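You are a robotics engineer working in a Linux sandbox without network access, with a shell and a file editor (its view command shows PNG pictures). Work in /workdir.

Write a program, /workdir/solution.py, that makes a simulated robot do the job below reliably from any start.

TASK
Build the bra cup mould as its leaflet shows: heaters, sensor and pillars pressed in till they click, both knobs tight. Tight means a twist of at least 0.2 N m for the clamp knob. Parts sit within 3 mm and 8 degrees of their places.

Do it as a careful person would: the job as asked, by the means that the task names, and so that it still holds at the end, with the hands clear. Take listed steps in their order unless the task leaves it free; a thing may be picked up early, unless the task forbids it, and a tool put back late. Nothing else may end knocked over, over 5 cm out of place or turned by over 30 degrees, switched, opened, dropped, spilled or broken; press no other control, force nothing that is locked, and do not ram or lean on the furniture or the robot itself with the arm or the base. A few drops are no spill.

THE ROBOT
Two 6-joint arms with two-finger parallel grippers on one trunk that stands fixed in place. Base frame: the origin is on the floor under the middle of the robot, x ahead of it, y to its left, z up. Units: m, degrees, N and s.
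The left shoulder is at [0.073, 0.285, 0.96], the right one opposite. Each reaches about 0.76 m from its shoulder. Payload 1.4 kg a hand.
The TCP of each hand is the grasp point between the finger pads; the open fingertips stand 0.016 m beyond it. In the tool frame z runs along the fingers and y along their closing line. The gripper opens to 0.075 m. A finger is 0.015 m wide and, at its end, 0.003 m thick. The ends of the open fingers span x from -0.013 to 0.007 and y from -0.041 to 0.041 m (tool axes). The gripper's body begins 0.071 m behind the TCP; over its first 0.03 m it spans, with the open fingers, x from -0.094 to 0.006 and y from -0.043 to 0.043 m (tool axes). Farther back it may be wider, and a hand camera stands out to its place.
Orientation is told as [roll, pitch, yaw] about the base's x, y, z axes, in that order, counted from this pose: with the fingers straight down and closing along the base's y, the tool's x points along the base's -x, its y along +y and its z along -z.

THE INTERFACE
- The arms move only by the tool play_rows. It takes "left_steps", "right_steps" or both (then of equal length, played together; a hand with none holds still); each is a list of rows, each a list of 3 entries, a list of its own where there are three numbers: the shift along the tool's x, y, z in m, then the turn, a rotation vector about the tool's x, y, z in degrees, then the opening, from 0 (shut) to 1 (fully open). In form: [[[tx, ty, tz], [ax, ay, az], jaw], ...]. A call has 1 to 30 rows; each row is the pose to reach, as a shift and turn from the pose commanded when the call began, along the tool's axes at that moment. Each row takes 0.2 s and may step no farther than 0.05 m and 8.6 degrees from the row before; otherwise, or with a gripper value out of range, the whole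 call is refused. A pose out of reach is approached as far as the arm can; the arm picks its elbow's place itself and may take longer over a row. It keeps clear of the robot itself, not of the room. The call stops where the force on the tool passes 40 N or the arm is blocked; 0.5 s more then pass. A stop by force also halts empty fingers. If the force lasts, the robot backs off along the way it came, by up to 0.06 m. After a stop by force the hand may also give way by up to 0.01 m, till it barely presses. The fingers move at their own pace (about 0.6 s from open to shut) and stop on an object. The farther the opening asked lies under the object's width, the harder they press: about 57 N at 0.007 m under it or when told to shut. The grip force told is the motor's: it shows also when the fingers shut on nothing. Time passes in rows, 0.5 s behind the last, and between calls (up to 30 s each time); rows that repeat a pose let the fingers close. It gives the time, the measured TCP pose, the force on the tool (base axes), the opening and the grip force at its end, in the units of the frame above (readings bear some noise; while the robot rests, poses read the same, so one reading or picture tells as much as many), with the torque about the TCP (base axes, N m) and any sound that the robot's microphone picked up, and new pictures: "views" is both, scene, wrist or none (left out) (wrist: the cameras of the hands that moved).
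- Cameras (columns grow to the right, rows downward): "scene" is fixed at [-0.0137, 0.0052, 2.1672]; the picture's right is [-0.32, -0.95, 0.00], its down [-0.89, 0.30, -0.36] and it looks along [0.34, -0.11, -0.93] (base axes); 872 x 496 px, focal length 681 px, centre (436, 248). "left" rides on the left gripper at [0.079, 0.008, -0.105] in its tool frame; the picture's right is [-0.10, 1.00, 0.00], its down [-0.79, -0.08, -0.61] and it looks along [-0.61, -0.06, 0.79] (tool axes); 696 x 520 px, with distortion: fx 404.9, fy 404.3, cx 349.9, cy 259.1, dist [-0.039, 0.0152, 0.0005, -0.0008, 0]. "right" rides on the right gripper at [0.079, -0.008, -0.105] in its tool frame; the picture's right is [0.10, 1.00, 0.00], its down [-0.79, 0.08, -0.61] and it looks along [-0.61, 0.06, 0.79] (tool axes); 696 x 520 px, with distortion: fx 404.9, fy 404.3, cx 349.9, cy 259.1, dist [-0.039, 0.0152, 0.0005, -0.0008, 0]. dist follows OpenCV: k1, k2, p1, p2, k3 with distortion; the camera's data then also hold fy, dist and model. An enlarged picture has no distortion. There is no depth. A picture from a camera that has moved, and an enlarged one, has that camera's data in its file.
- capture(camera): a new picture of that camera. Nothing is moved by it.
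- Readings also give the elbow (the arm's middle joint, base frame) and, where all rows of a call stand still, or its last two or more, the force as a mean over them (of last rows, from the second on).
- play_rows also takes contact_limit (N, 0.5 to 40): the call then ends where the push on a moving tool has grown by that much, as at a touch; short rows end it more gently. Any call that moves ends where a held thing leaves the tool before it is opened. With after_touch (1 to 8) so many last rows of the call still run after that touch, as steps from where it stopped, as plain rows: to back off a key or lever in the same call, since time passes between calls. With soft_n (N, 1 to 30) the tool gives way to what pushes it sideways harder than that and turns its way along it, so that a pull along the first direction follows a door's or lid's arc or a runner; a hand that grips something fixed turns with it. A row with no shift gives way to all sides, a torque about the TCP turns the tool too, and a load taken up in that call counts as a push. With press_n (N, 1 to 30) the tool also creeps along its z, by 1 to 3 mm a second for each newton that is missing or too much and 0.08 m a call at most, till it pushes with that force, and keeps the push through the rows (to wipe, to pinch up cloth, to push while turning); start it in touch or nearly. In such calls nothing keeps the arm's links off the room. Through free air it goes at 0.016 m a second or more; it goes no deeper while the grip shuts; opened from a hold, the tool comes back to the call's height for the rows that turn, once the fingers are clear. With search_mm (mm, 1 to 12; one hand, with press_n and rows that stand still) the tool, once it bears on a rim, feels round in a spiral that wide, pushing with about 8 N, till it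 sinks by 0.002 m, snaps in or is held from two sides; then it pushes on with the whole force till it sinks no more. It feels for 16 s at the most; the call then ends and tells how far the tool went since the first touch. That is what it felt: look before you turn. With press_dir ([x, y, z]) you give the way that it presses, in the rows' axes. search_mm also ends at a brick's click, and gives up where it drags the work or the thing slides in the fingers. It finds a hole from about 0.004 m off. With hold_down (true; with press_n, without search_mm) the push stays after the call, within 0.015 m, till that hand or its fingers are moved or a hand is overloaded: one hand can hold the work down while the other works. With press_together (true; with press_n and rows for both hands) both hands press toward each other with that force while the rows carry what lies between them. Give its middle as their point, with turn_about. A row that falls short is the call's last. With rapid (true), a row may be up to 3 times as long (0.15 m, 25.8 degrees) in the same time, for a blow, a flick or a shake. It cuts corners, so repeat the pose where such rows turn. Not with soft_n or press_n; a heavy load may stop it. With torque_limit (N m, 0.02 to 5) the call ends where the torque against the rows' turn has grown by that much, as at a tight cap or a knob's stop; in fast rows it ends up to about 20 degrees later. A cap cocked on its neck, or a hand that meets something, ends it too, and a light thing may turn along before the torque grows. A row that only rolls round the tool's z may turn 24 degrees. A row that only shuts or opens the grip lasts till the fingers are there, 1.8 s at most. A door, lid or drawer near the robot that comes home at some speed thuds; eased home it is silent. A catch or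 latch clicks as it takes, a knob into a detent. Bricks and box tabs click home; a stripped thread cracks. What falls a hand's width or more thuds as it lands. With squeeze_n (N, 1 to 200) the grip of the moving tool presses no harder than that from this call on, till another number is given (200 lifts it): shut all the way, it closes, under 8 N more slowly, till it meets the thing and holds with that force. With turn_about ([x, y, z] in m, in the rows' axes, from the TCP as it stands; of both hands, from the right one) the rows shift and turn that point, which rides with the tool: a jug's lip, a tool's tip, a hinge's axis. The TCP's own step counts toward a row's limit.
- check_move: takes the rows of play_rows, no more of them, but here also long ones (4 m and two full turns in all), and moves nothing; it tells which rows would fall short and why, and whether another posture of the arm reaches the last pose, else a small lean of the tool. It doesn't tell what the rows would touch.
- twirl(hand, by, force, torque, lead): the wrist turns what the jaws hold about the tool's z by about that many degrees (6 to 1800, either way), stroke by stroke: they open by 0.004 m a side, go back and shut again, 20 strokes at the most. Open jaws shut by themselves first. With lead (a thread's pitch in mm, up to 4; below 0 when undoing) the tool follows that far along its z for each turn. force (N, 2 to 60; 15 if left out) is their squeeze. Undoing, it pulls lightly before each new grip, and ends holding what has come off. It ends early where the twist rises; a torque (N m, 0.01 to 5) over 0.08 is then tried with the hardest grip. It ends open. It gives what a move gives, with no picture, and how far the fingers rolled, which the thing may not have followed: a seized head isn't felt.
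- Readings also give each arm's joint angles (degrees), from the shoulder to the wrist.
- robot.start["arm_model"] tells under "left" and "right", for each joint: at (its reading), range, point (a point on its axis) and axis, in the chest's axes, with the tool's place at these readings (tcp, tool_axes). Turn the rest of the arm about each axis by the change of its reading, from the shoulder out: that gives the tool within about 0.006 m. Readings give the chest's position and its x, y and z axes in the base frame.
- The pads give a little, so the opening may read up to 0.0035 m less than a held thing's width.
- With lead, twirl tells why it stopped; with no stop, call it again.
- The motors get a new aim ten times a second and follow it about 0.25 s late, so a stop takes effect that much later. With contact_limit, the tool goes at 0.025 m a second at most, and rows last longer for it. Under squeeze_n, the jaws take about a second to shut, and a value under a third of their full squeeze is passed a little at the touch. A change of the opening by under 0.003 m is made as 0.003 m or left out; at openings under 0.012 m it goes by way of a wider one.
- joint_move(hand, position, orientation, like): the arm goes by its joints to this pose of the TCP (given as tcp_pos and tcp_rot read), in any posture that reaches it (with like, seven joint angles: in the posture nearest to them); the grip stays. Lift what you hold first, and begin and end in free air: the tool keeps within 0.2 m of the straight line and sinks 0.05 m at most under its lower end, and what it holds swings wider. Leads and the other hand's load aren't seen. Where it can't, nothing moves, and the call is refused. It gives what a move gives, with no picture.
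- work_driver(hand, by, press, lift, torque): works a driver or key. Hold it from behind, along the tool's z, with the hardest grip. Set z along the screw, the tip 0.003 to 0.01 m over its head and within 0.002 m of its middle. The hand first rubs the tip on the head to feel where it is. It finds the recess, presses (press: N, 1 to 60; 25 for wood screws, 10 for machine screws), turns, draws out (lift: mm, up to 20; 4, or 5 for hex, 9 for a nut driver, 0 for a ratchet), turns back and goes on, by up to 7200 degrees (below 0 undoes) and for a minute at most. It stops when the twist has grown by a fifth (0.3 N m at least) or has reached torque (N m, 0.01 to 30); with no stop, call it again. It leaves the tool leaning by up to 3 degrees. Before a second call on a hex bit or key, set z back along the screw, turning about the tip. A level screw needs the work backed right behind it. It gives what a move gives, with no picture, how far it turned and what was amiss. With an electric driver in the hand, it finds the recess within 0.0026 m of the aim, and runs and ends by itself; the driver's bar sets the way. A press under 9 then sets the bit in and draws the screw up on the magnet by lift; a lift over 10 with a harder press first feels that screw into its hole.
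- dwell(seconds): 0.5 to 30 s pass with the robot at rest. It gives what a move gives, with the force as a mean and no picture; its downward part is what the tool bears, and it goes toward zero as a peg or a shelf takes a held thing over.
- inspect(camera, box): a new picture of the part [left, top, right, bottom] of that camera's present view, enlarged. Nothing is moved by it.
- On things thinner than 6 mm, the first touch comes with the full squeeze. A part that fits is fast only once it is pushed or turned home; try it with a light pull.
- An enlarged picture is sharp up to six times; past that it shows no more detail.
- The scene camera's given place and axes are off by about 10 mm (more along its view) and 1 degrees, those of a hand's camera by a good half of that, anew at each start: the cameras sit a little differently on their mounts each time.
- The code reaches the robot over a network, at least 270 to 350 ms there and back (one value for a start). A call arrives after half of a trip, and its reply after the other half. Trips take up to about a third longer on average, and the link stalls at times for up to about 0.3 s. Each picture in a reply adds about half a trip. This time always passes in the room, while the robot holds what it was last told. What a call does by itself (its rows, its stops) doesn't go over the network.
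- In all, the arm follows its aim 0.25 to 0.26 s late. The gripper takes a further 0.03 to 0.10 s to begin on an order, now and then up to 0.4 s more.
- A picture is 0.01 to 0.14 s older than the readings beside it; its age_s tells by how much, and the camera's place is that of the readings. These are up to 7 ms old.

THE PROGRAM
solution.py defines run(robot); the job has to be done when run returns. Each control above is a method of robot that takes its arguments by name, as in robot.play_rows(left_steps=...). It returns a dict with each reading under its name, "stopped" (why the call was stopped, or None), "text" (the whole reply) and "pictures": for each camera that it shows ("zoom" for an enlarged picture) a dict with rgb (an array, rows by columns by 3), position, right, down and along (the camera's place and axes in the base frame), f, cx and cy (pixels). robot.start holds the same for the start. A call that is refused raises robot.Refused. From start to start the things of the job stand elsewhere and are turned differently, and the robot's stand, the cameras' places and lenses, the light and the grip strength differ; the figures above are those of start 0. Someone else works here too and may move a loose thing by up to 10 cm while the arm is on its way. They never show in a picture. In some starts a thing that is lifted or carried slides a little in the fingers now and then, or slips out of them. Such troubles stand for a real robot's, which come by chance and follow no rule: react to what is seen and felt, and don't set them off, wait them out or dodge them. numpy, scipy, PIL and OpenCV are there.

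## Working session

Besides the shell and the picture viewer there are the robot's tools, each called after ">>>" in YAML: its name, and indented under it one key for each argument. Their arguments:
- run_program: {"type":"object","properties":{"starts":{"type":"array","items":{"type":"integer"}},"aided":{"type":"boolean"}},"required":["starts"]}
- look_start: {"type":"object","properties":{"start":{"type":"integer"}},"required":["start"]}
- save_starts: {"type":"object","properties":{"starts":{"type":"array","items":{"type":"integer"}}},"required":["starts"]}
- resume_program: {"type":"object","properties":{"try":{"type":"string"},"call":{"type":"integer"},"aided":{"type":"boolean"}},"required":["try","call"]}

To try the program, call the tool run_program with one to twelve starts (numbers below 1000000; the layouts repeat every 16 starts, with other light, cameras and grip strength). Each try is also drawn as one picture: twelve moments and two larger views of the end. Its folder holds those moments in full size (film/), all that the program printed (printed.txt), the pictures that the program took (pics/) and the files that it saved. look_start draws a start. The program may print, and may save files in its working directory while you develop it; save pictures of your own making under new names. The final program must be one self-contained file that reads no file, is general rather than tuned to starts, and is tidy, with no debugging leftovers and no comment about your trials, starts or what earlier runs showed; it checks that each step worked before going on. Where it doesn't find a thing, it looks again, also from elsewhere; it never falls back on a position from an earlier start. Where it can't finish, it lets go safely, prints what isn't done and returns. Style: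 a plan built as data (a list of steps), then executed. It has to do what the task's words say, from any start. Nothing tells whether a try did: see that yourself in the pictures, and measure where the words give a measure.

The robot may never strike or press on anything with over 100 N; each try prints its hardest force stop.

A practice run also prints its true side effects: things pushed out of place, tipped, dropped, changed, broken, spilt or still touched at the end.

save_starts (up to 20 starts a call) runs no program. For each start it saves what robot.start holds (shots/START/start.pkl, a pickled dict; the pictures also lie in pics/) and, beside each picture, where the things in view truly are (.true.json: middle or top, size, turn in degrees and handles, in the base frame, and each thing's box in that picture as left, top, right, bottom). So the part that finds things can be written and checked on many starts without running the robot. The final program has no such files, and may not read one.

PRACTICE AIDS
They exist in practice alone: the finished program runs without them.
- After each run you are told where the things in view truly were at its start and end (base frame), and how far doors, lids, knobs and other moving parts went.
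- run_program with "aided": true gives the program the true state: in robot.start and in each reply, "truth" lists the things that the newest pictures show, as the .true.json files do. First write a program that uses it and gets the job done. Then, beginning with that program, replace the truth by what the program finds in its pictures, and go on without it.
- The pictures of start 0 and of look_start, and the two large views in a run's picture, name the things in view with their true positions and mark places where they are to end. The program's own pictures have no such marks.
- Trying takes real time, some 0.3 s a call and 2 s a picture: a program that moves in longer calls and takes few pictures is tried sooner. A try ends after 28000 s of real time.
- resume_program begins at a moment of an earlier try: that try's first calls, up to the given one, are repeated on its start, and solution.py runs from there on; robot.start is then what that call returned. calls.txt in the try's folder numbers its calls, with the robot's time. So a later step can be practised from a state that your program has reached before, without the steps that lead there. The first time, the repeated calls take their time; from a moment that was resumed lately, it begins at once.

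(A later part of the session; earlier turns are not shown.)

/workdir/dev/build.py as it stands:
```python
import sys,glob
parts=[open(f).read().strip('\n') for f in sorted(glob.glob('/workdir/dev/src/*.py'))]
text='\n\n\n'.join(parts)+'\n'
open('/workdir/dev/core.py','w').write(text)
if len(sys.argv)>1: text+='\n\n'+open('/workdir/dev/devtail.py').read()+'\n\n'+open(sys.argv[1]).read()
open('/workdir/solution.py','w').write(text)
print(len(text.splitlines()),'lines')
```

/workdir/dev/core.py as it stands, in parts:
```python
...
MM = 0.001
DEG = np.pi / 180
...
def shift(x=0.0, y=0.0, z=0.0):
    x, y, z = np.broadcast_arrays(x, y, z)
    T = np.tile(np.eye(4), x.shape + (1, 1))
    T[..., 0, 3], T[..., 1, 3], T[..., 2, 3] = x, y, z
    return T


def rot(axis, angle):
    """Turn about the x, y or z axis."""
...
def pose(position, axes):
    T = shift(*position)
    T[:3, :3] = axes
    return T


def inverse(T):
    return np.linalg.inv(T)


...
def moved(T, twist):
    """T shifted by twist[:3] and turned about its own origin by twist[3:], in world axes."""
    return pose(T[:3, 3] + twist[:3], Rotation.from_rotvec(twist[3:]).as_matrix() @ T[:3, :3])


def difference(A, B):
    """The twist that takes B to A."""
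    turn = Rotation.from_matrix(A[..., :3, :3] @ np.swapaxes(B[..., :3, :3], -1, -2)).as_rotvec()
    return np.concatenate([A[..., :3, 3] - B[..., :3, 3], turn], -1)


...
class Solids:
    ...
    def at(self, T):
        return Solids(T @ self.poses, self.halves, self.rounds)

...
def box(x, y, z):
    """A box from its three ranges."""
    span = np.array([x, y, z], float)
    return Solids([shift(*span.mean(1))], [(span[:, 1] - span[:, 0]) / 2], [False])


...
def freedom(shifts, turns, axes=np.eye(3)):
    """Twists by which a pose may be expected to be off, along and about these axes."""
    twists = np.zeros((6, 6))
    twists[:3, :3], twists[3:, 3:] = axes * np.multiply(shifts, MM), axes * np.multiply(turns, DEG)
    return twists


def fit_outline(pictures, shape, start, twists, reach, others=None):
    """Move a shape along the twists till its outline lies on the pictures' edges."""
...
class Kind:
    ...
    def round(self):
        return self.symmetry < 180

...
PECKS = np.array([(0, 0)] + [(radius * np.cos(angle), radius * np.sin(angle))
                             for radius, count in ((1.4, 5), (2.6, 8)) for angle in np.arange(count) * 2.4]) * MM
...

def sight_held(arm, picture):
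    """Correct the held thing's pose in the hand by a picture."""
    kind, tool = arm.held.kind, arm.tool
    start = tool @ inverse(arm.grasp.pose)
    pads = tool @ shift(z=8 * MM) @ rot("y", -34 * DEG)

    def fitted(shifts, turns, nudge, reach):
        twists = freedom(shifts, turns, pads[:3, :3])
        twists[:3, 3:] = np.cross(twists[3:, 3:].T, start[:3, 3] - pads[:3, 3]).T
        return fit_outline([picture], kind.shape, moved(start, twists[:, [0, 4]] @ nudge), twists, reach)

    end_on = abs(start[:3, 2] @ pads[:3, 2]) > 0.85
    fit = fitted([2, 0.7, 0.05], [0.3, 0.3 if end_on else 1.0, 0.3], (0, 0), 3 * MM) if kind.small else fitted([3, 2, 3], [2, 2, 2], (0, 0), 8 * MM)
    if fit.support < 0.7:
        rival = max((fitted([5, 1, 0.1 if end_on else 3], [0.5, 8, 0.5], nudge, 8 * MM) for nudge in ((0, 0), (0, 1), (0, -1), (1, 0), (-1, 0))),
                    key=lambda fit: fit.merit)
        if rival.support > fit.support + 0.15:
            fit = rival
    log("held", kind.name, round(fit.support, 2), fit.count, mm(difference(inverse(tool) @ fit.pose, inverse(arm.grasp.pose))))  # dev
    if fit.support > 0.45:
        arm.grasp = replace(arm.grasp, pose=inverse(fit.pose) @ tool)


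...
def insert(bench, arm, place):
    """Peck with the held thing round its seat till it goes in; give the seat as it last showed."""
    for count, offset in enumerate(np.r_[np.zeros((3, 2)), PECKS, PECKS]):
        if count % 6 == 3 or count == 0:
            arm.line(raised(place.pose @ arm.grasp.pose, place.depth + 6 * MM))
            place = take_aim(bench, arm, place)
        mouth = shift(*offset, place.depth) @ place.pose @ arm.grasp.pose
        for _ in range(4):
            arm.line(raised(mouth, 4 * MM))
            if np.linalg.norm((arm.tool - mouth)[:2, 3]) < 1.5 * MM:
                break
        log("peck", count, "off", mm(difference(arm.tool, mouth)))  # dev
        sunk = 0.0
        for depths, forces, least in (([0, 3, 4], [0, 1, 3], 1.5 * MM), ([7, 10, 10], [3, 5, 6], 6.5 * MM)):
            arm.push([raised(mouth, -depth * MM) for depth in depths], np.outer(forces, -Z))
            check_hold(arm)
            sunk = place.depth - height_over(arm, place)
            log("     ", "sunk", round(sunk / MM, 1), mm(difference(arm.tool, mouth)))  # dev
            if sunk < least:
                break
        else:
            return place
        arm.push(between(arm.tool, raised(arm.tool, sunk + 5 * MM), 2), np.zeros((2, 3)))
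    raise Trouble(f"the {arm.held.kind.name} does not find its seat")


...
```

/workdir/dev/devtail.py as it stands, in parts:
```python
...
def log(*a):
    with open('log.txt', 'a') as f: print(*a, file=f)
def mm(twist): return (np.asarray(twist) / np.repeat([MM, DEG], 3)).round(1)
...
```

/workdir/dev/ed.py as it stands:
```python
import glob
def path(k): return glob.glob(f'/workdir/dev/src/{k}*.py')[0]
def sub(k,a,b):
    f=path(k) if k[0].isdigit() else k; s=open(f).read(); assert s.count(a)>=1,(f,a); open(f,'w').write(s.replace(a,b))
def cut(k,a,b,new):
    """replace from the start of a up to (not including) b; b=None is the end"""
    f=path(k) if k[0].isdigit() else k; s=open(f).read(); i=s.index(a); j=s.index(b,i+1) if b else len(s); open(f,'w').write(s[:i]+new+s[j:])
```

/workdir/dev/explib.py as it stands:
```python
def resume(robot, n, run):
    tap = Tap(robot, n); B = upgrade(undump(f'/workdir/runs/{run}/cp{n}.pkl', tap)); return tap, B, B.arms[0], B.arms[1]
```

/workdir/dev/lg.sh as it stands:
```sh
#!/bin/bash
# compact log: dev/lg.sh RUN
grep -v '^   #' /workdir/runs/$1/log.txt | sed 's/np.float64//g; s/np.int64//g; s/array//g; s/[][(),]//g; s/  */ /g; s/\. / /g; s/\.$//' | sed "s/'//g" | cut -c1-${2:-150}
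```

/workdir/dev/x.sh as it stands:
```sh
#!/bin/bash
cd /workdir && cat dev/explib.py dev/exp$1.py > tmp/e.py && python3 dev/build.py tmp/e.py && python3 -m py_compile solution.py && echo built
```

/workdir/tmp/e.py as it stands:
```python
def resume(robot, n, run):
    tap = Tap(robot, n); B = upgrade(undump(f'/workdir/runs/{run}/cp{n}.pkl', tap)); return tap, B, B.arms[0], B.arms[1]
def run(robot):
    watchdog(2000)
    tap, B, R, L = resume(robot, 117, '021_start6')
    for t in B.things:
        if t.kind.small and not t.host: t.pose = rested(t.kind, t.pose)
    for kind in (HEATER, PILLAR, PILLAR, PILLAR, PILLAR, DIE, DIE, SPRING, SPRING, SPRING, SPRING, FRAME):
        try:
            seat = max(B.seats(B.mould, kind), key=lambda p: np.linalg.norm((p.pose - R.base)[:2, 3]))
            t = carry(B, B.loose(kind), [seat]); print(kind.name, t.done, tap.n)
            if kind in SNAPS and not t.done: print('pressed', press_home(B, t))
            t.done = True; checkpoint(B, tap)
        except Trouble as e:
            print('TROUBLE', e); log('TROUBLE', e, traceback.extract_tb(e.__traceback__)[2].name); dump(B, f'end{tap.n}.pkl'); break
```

View /workdir/tmp/m.png

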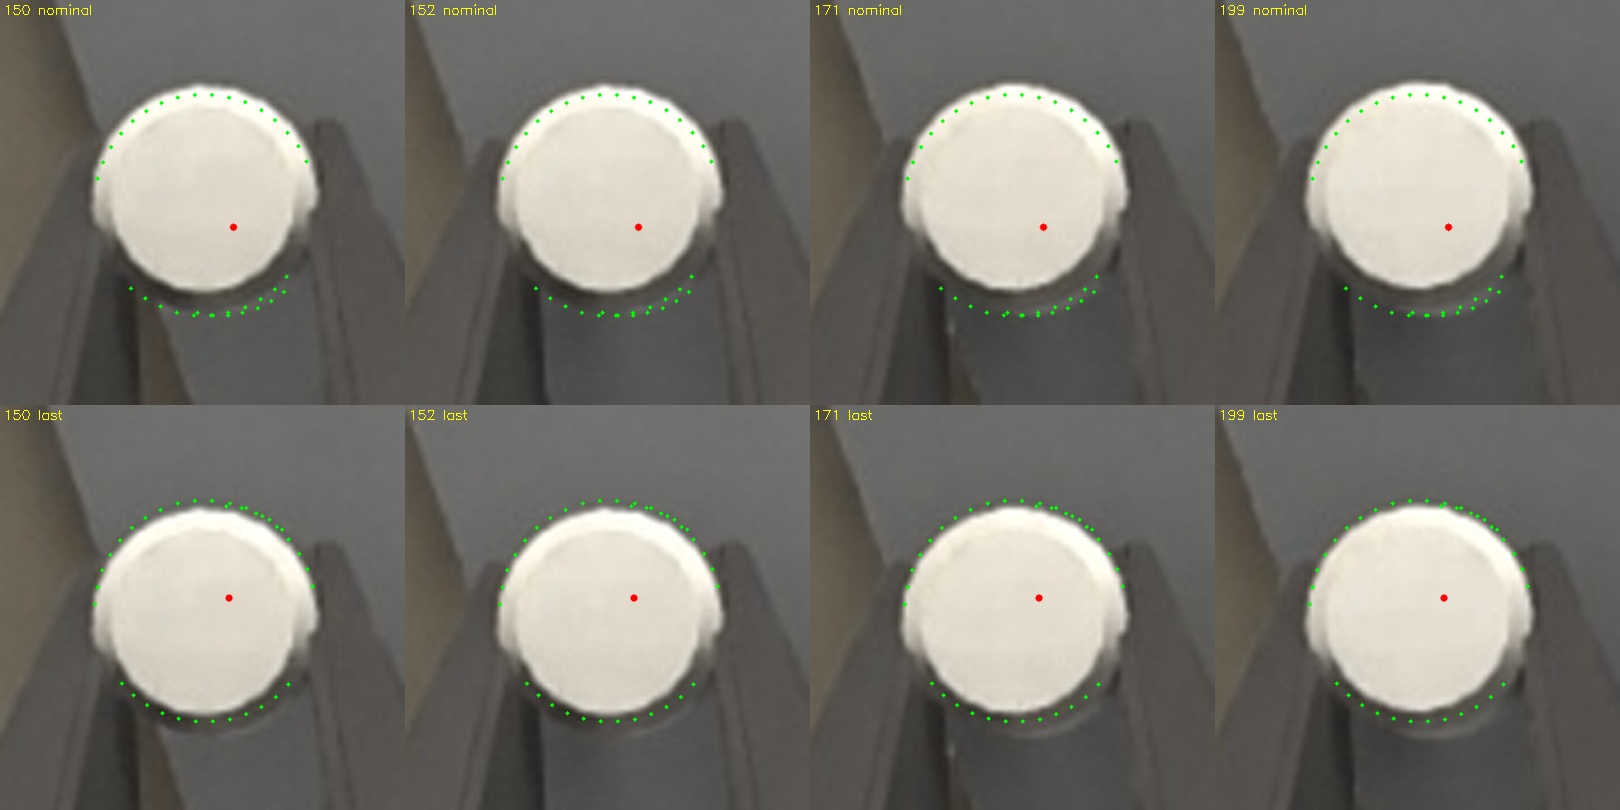

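```bash
cd /workdir; python3 - <<'E'
import sys; sys.path.insert(0,'dev')
from ed import *
cut('80','def sight_held','    log("held"','''def sight_held(arm, picture):
    """Correct the held thing's pose in the hand by a picture."""
    kind, tool = arm.held.kind, arm.tool
    start = tool @ inverse(arm.grasp.pose)
    pads = tool @ shift(z=8 * MM) @ rot("y", -34 * DEG)

    def fitted(shifts, turns, reach, nudge=(0, 0), mask=None):
        twists = freedom(shifts, turns, pads[:3, :3])
        twists[:3, 3:] = np.cross(twists[3:, 3:].T, start[:3, 3] - pads[:3, 3]).T
        return fit_outline([picture], kind.shape, moved(start, twists[:, [0, 4]] @ nudge), twists, reach, mask)

    if kind.small and abs(start[:3, 2] @ pads[:3, 2]) > 0.85:
        # Seen from its end, a part shows neither its lean nor its depth, and only its far edge is plain.
        end = pose(start[:3, 3] + kind.length * start[:3, 2], pads[:3, :3])
        fit = fitted([2, 0.7, 0.05], [0.05] * 3, 3 * MM, mask=box((-0.03, 0), (-0.03, 0.03), (-0.022, -0.02)).at(end))
    else:
        fit = fitted([2, 0.7, 0.5], [0.5, 1, 0.5], 3 * MM) if kind.small else fitted([3, 2, 3], [2, 2, 2], 8 * MM)
        if fit.support < 0.7:
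            rival = max((fitted([5, 1, 3], [1, 8, 1], 8 * MM, nudge) for nudge in ((0, 0), (0, 1), (0, -1), (1, 0), (-1, 0))),
                        key=lambda fit: fit.merit)
            fit = rival if rival.support > fit.support + 0.15 else fit
''')
sub('80','np.r_[np.zeros((3, 2)), PECKS, PECKS]','np.r_[np.zeros((3, 2)), PECKS, PECKS[1:6]]')
sub('80','[0, 1, 3], 1.5 * MM)','[0, 1, 3], 2.0 * MM)')
sub('80','''        log("peck", count, "off", mm(difference(arm.tool, mouth)))  # dev
''','')
sub('80','''log("     ", "sunk", round(sunk / MM, 1), mm(difference(arm.tool, mouth)))''','''log("peck", count, "sunk", round(sunk / MM, 1), ((arm.tool - place.pose @ arm.grasp.pose)[:2, 3] / MM).round(1))''')
E
dev/x.sh 12
```

```text
1955 lines
built
```

>>> resume_program:
  try: "021_start6"
  call: 117
  aided: true

```text
start 6: the program ran to its end; ended at 467 s after 74 calls; force stops 0; side effects: cm pillar3 is still touched; picture: runs/035_start6/film.png
truly, at the start (base frame, m): die spring middle [0.336, -0.289, 0.763], turned 168.0 degrees; die spring middle [0.269, -0.31, 0.763], turned -16.0 degrees; die spring middle [0.282, 0.018, 0.763], turned 12.0 degrees; die spring middle [0.483, -0.552, 0.763], turned 78.0 degrees; cup die middle [0.324, 0.423, 0.77], turned 8.0 degrees; cup die middle [0.324, 0.188, 0.78], turned -83.0 degrees; clamp frame middle [0.566, 0.376, 0.766], turned -17.0 degrees; guide pillar middle [0.495, -0.238, 0.787], turned -97.0 degrees; guide pillar middle [0.489, -0.288, 0.787], turned -97.0 degrees; guide pillar middle [0.482, -0.337, 0.787], turned -97.0 degrees; guide pillar middle [0.476, -0.387, 0.787], turned -97.0 degrees; heater cartridge middle [0.241, -0.254, 0.748], turned 41.0 degrees; heater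 cartridge middle [0.648, -0.284, 0.748], turned 3.0 degrees; heater cartridge middle [0.283, -0.047, 0.748], turned -167.0 degrees; heater cartridge middle [0.315, -0.108, 0.748], turned 149.0 degrees; heat sensor middle [0.588, -0.283, 0.746], turned -47.0 degrees
truly, at the end (base frame, m): die spring middle [0.336, -0.289, 0.763], turned 168.0 degrees; die spring middle [0.269, -0.31, 0.763], turned -16.0 degrees; die spring middle [0.282, 0.018, 0.763], turned 12.0 degrees; die spring middle [0.483, -0.552, 0.763], turned 78.0 degrees; cup die middle [0.324, 0.423, 0.77], turned 8.0 degrees; cup die middle [0.324, 0.188, 0.78], turned -83.0 degrees; clamp frame middle [0.566, 0.376, 0.766], turned -17.0 degrees; guide pillar middle [0.495, -0.238, 0.787], turned -97.0 degrees; guide pillar middle [0.489, -0.288, 0.787], turned -97.0 degrees; guide pillar middle [0.482, -0.337, 0.787], turned -97.0 degrees; guide pillar middle [0.498, 0.086, 0.807], turned -104.0 degrees; heater cartridge middle [0.241, -0.254, 0.748], turned 41.0 degrees; heater cartridge middle [0.648, -0.284, 0.748], turned 3.0 degrees; heater cartridge middle [0.506, 0.029, 0.764], turned -15.0 degrees; heater cartridge middle [0.315, -0.108, 0.748], turned 149.0 degrees; heat sensor middle [0.588, -0.283, 0.746], turned -47.0 degrees
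heater True 161
TROUBLE the plate is not where it was
```

```bash
cd /workdir; dev/lg.sh 035_start6 100 | grep -v "^host"
```

```text
plan heater 8.3 158 0l10:0.4 126l10:0.1 126l12:0.6 1l12:1.5
plan heater 8.1 134 0l10:0.2 126l10:0.1 126l12:0.6 1l12:1.5
plan heater 9.3 121 0r15:1.2 114r15:0.0 114l11:0.5 1l11:1.9
recheck heater 0.64 0.63 98 1.6 -0.5 -1.4 0.1 0 0.2
recheck heater 0.36 0.54 86 -0.4 1.4 -0.7 -0.2 -0.1 -0 
seize heater left miss 0.7 0.7 1 -0.3 0.1 -0.2 tilt 25
held heater 0.78 16 0.2 0.3 0.1 0 0 0 
put heater height -0.8 heard 
plan heater 4.9 14 0l12:0.6 1l12:1.5
recheck heater 0.72 0.74 90 -2.6 1.3 -0.6 0.1 0 0.3
recheck heater 0.54 0.42 50 -0.6 0.6 0.6 0.1 0 0.1
seize heater left miss -0.5 0.1 0.6 -0 -0.2 0 tilt 53
held heater 1.0 18 0.6 0.3 0.4 0 -0 0 
held heater 1.0 18 0 -0 0 0 0 0
peck 0 sunk 3.4 -0.6 -1.4
peck 0 sunk 9.1 -0.4 -1.7
press 12 None 506.8 33 786.2
press 18 None 508.2 35.2 783.9
press 23 snap None 507.7 34.8 780.5
put heater height 1.3 heard snap
CHECKPOINT 161
plan pillar 3.7 2 0r4:0.6 1r4:0.7
plan pillar 3.7 2 0r4:0.6 1r4:0.7
plan pillar 3.7 2 0r4:0.6 1r4:0.7
plan pillar 3.7 2 0r4:0.6 1r4:0.7
recheck pillar 0.75 0.75 20 0.1 -0 0.1 0 0 -0 
recheck pillar 0.55 0.55 88 0.5 0.4 -0 -0.2 -0.1 0 
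seize pillar right miss 0.5 1.2 -0.8 -0.2 -0 0.1 tilt 30
held pillar 0.81 83 -0 -0.2 -1.3 0.1 1 -0.1
held pillar 0.77 82 0.3 -0.1 -0.1 0.1 0.3 -0.1
peck 0 sunk -0.6 -2.8 1.1
peck 1 sunk -1.1 -0.9 2.2
peck 2 sunk -0.1 0.1 -1.8
held pillar 0.77 81 0.2 0.1 -0.3 0 0.3 -0 
TROUBLE the plate is not where it was put
```

```bash
cd /workdir; ls; wc -l dev/src/*.py; ls dev runs | head -100
```

```text
__pycache__
dev
pics
runs
shots
solution.py
start0
tmp
   24 dev/src/00_head.py
  130 dev/src/10_geometry.py
  300 dev/src/20_picture.py
  262 dev/src/30_arm.py
  179 dev/src/40_models.py
  121 dev/src/45_finding.py
  106 dev/src/50_motion.py
  327 dev/src/60_bench.py
  134 dev/src/70_planning.py
  262 dev/src/80_handling.py
 1845 total
dev:
__pycache__
build.py
calib.py
core.py
data.py
det1.py
det2.py
det3.py
det3.sh
devtail.py
dims.py
dry.py
ed.py
exp1.py
exp10.py
exp11.py
exp12.py
exp13.py
exp2.py
exp3.py
exp4.py
exp5.py
exp6.py
exp7.py
exp8.py
exp9.py
exp_survey.py
explib.py
feas.py
kin.py
lab.py
lg.sh
mont.py
off.py
ov.py
pic.py
src
v.py
vis0.py
x.sh

runs:
002_start0
003_start13
004_start13
005_start13
006_start11
007_start13
007_start29
007_start45
008_start13
008_start29
008_start45
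009_start0
009_start1
009_start2
009_start3
009_start4
009_start5
009_start6
009_start7
010_start10
010_start11
010_start12
010_start13
010_start14
010_start15
010_start8
010_start9
011_start13
012_start13
013_start13
014_start13
015_start13
016_start13
017_start0
017_start1
017_start2
017_start3
017_start4
017_start5
017_start6
017_start7
018_start0
018_start10
018_start11
018_start12
018_start13
018_start14
018_start15
018_start3
018_start5
018_start6
018_start8
018_start9
019_start5
020_start5
020_start9
021_start0
```

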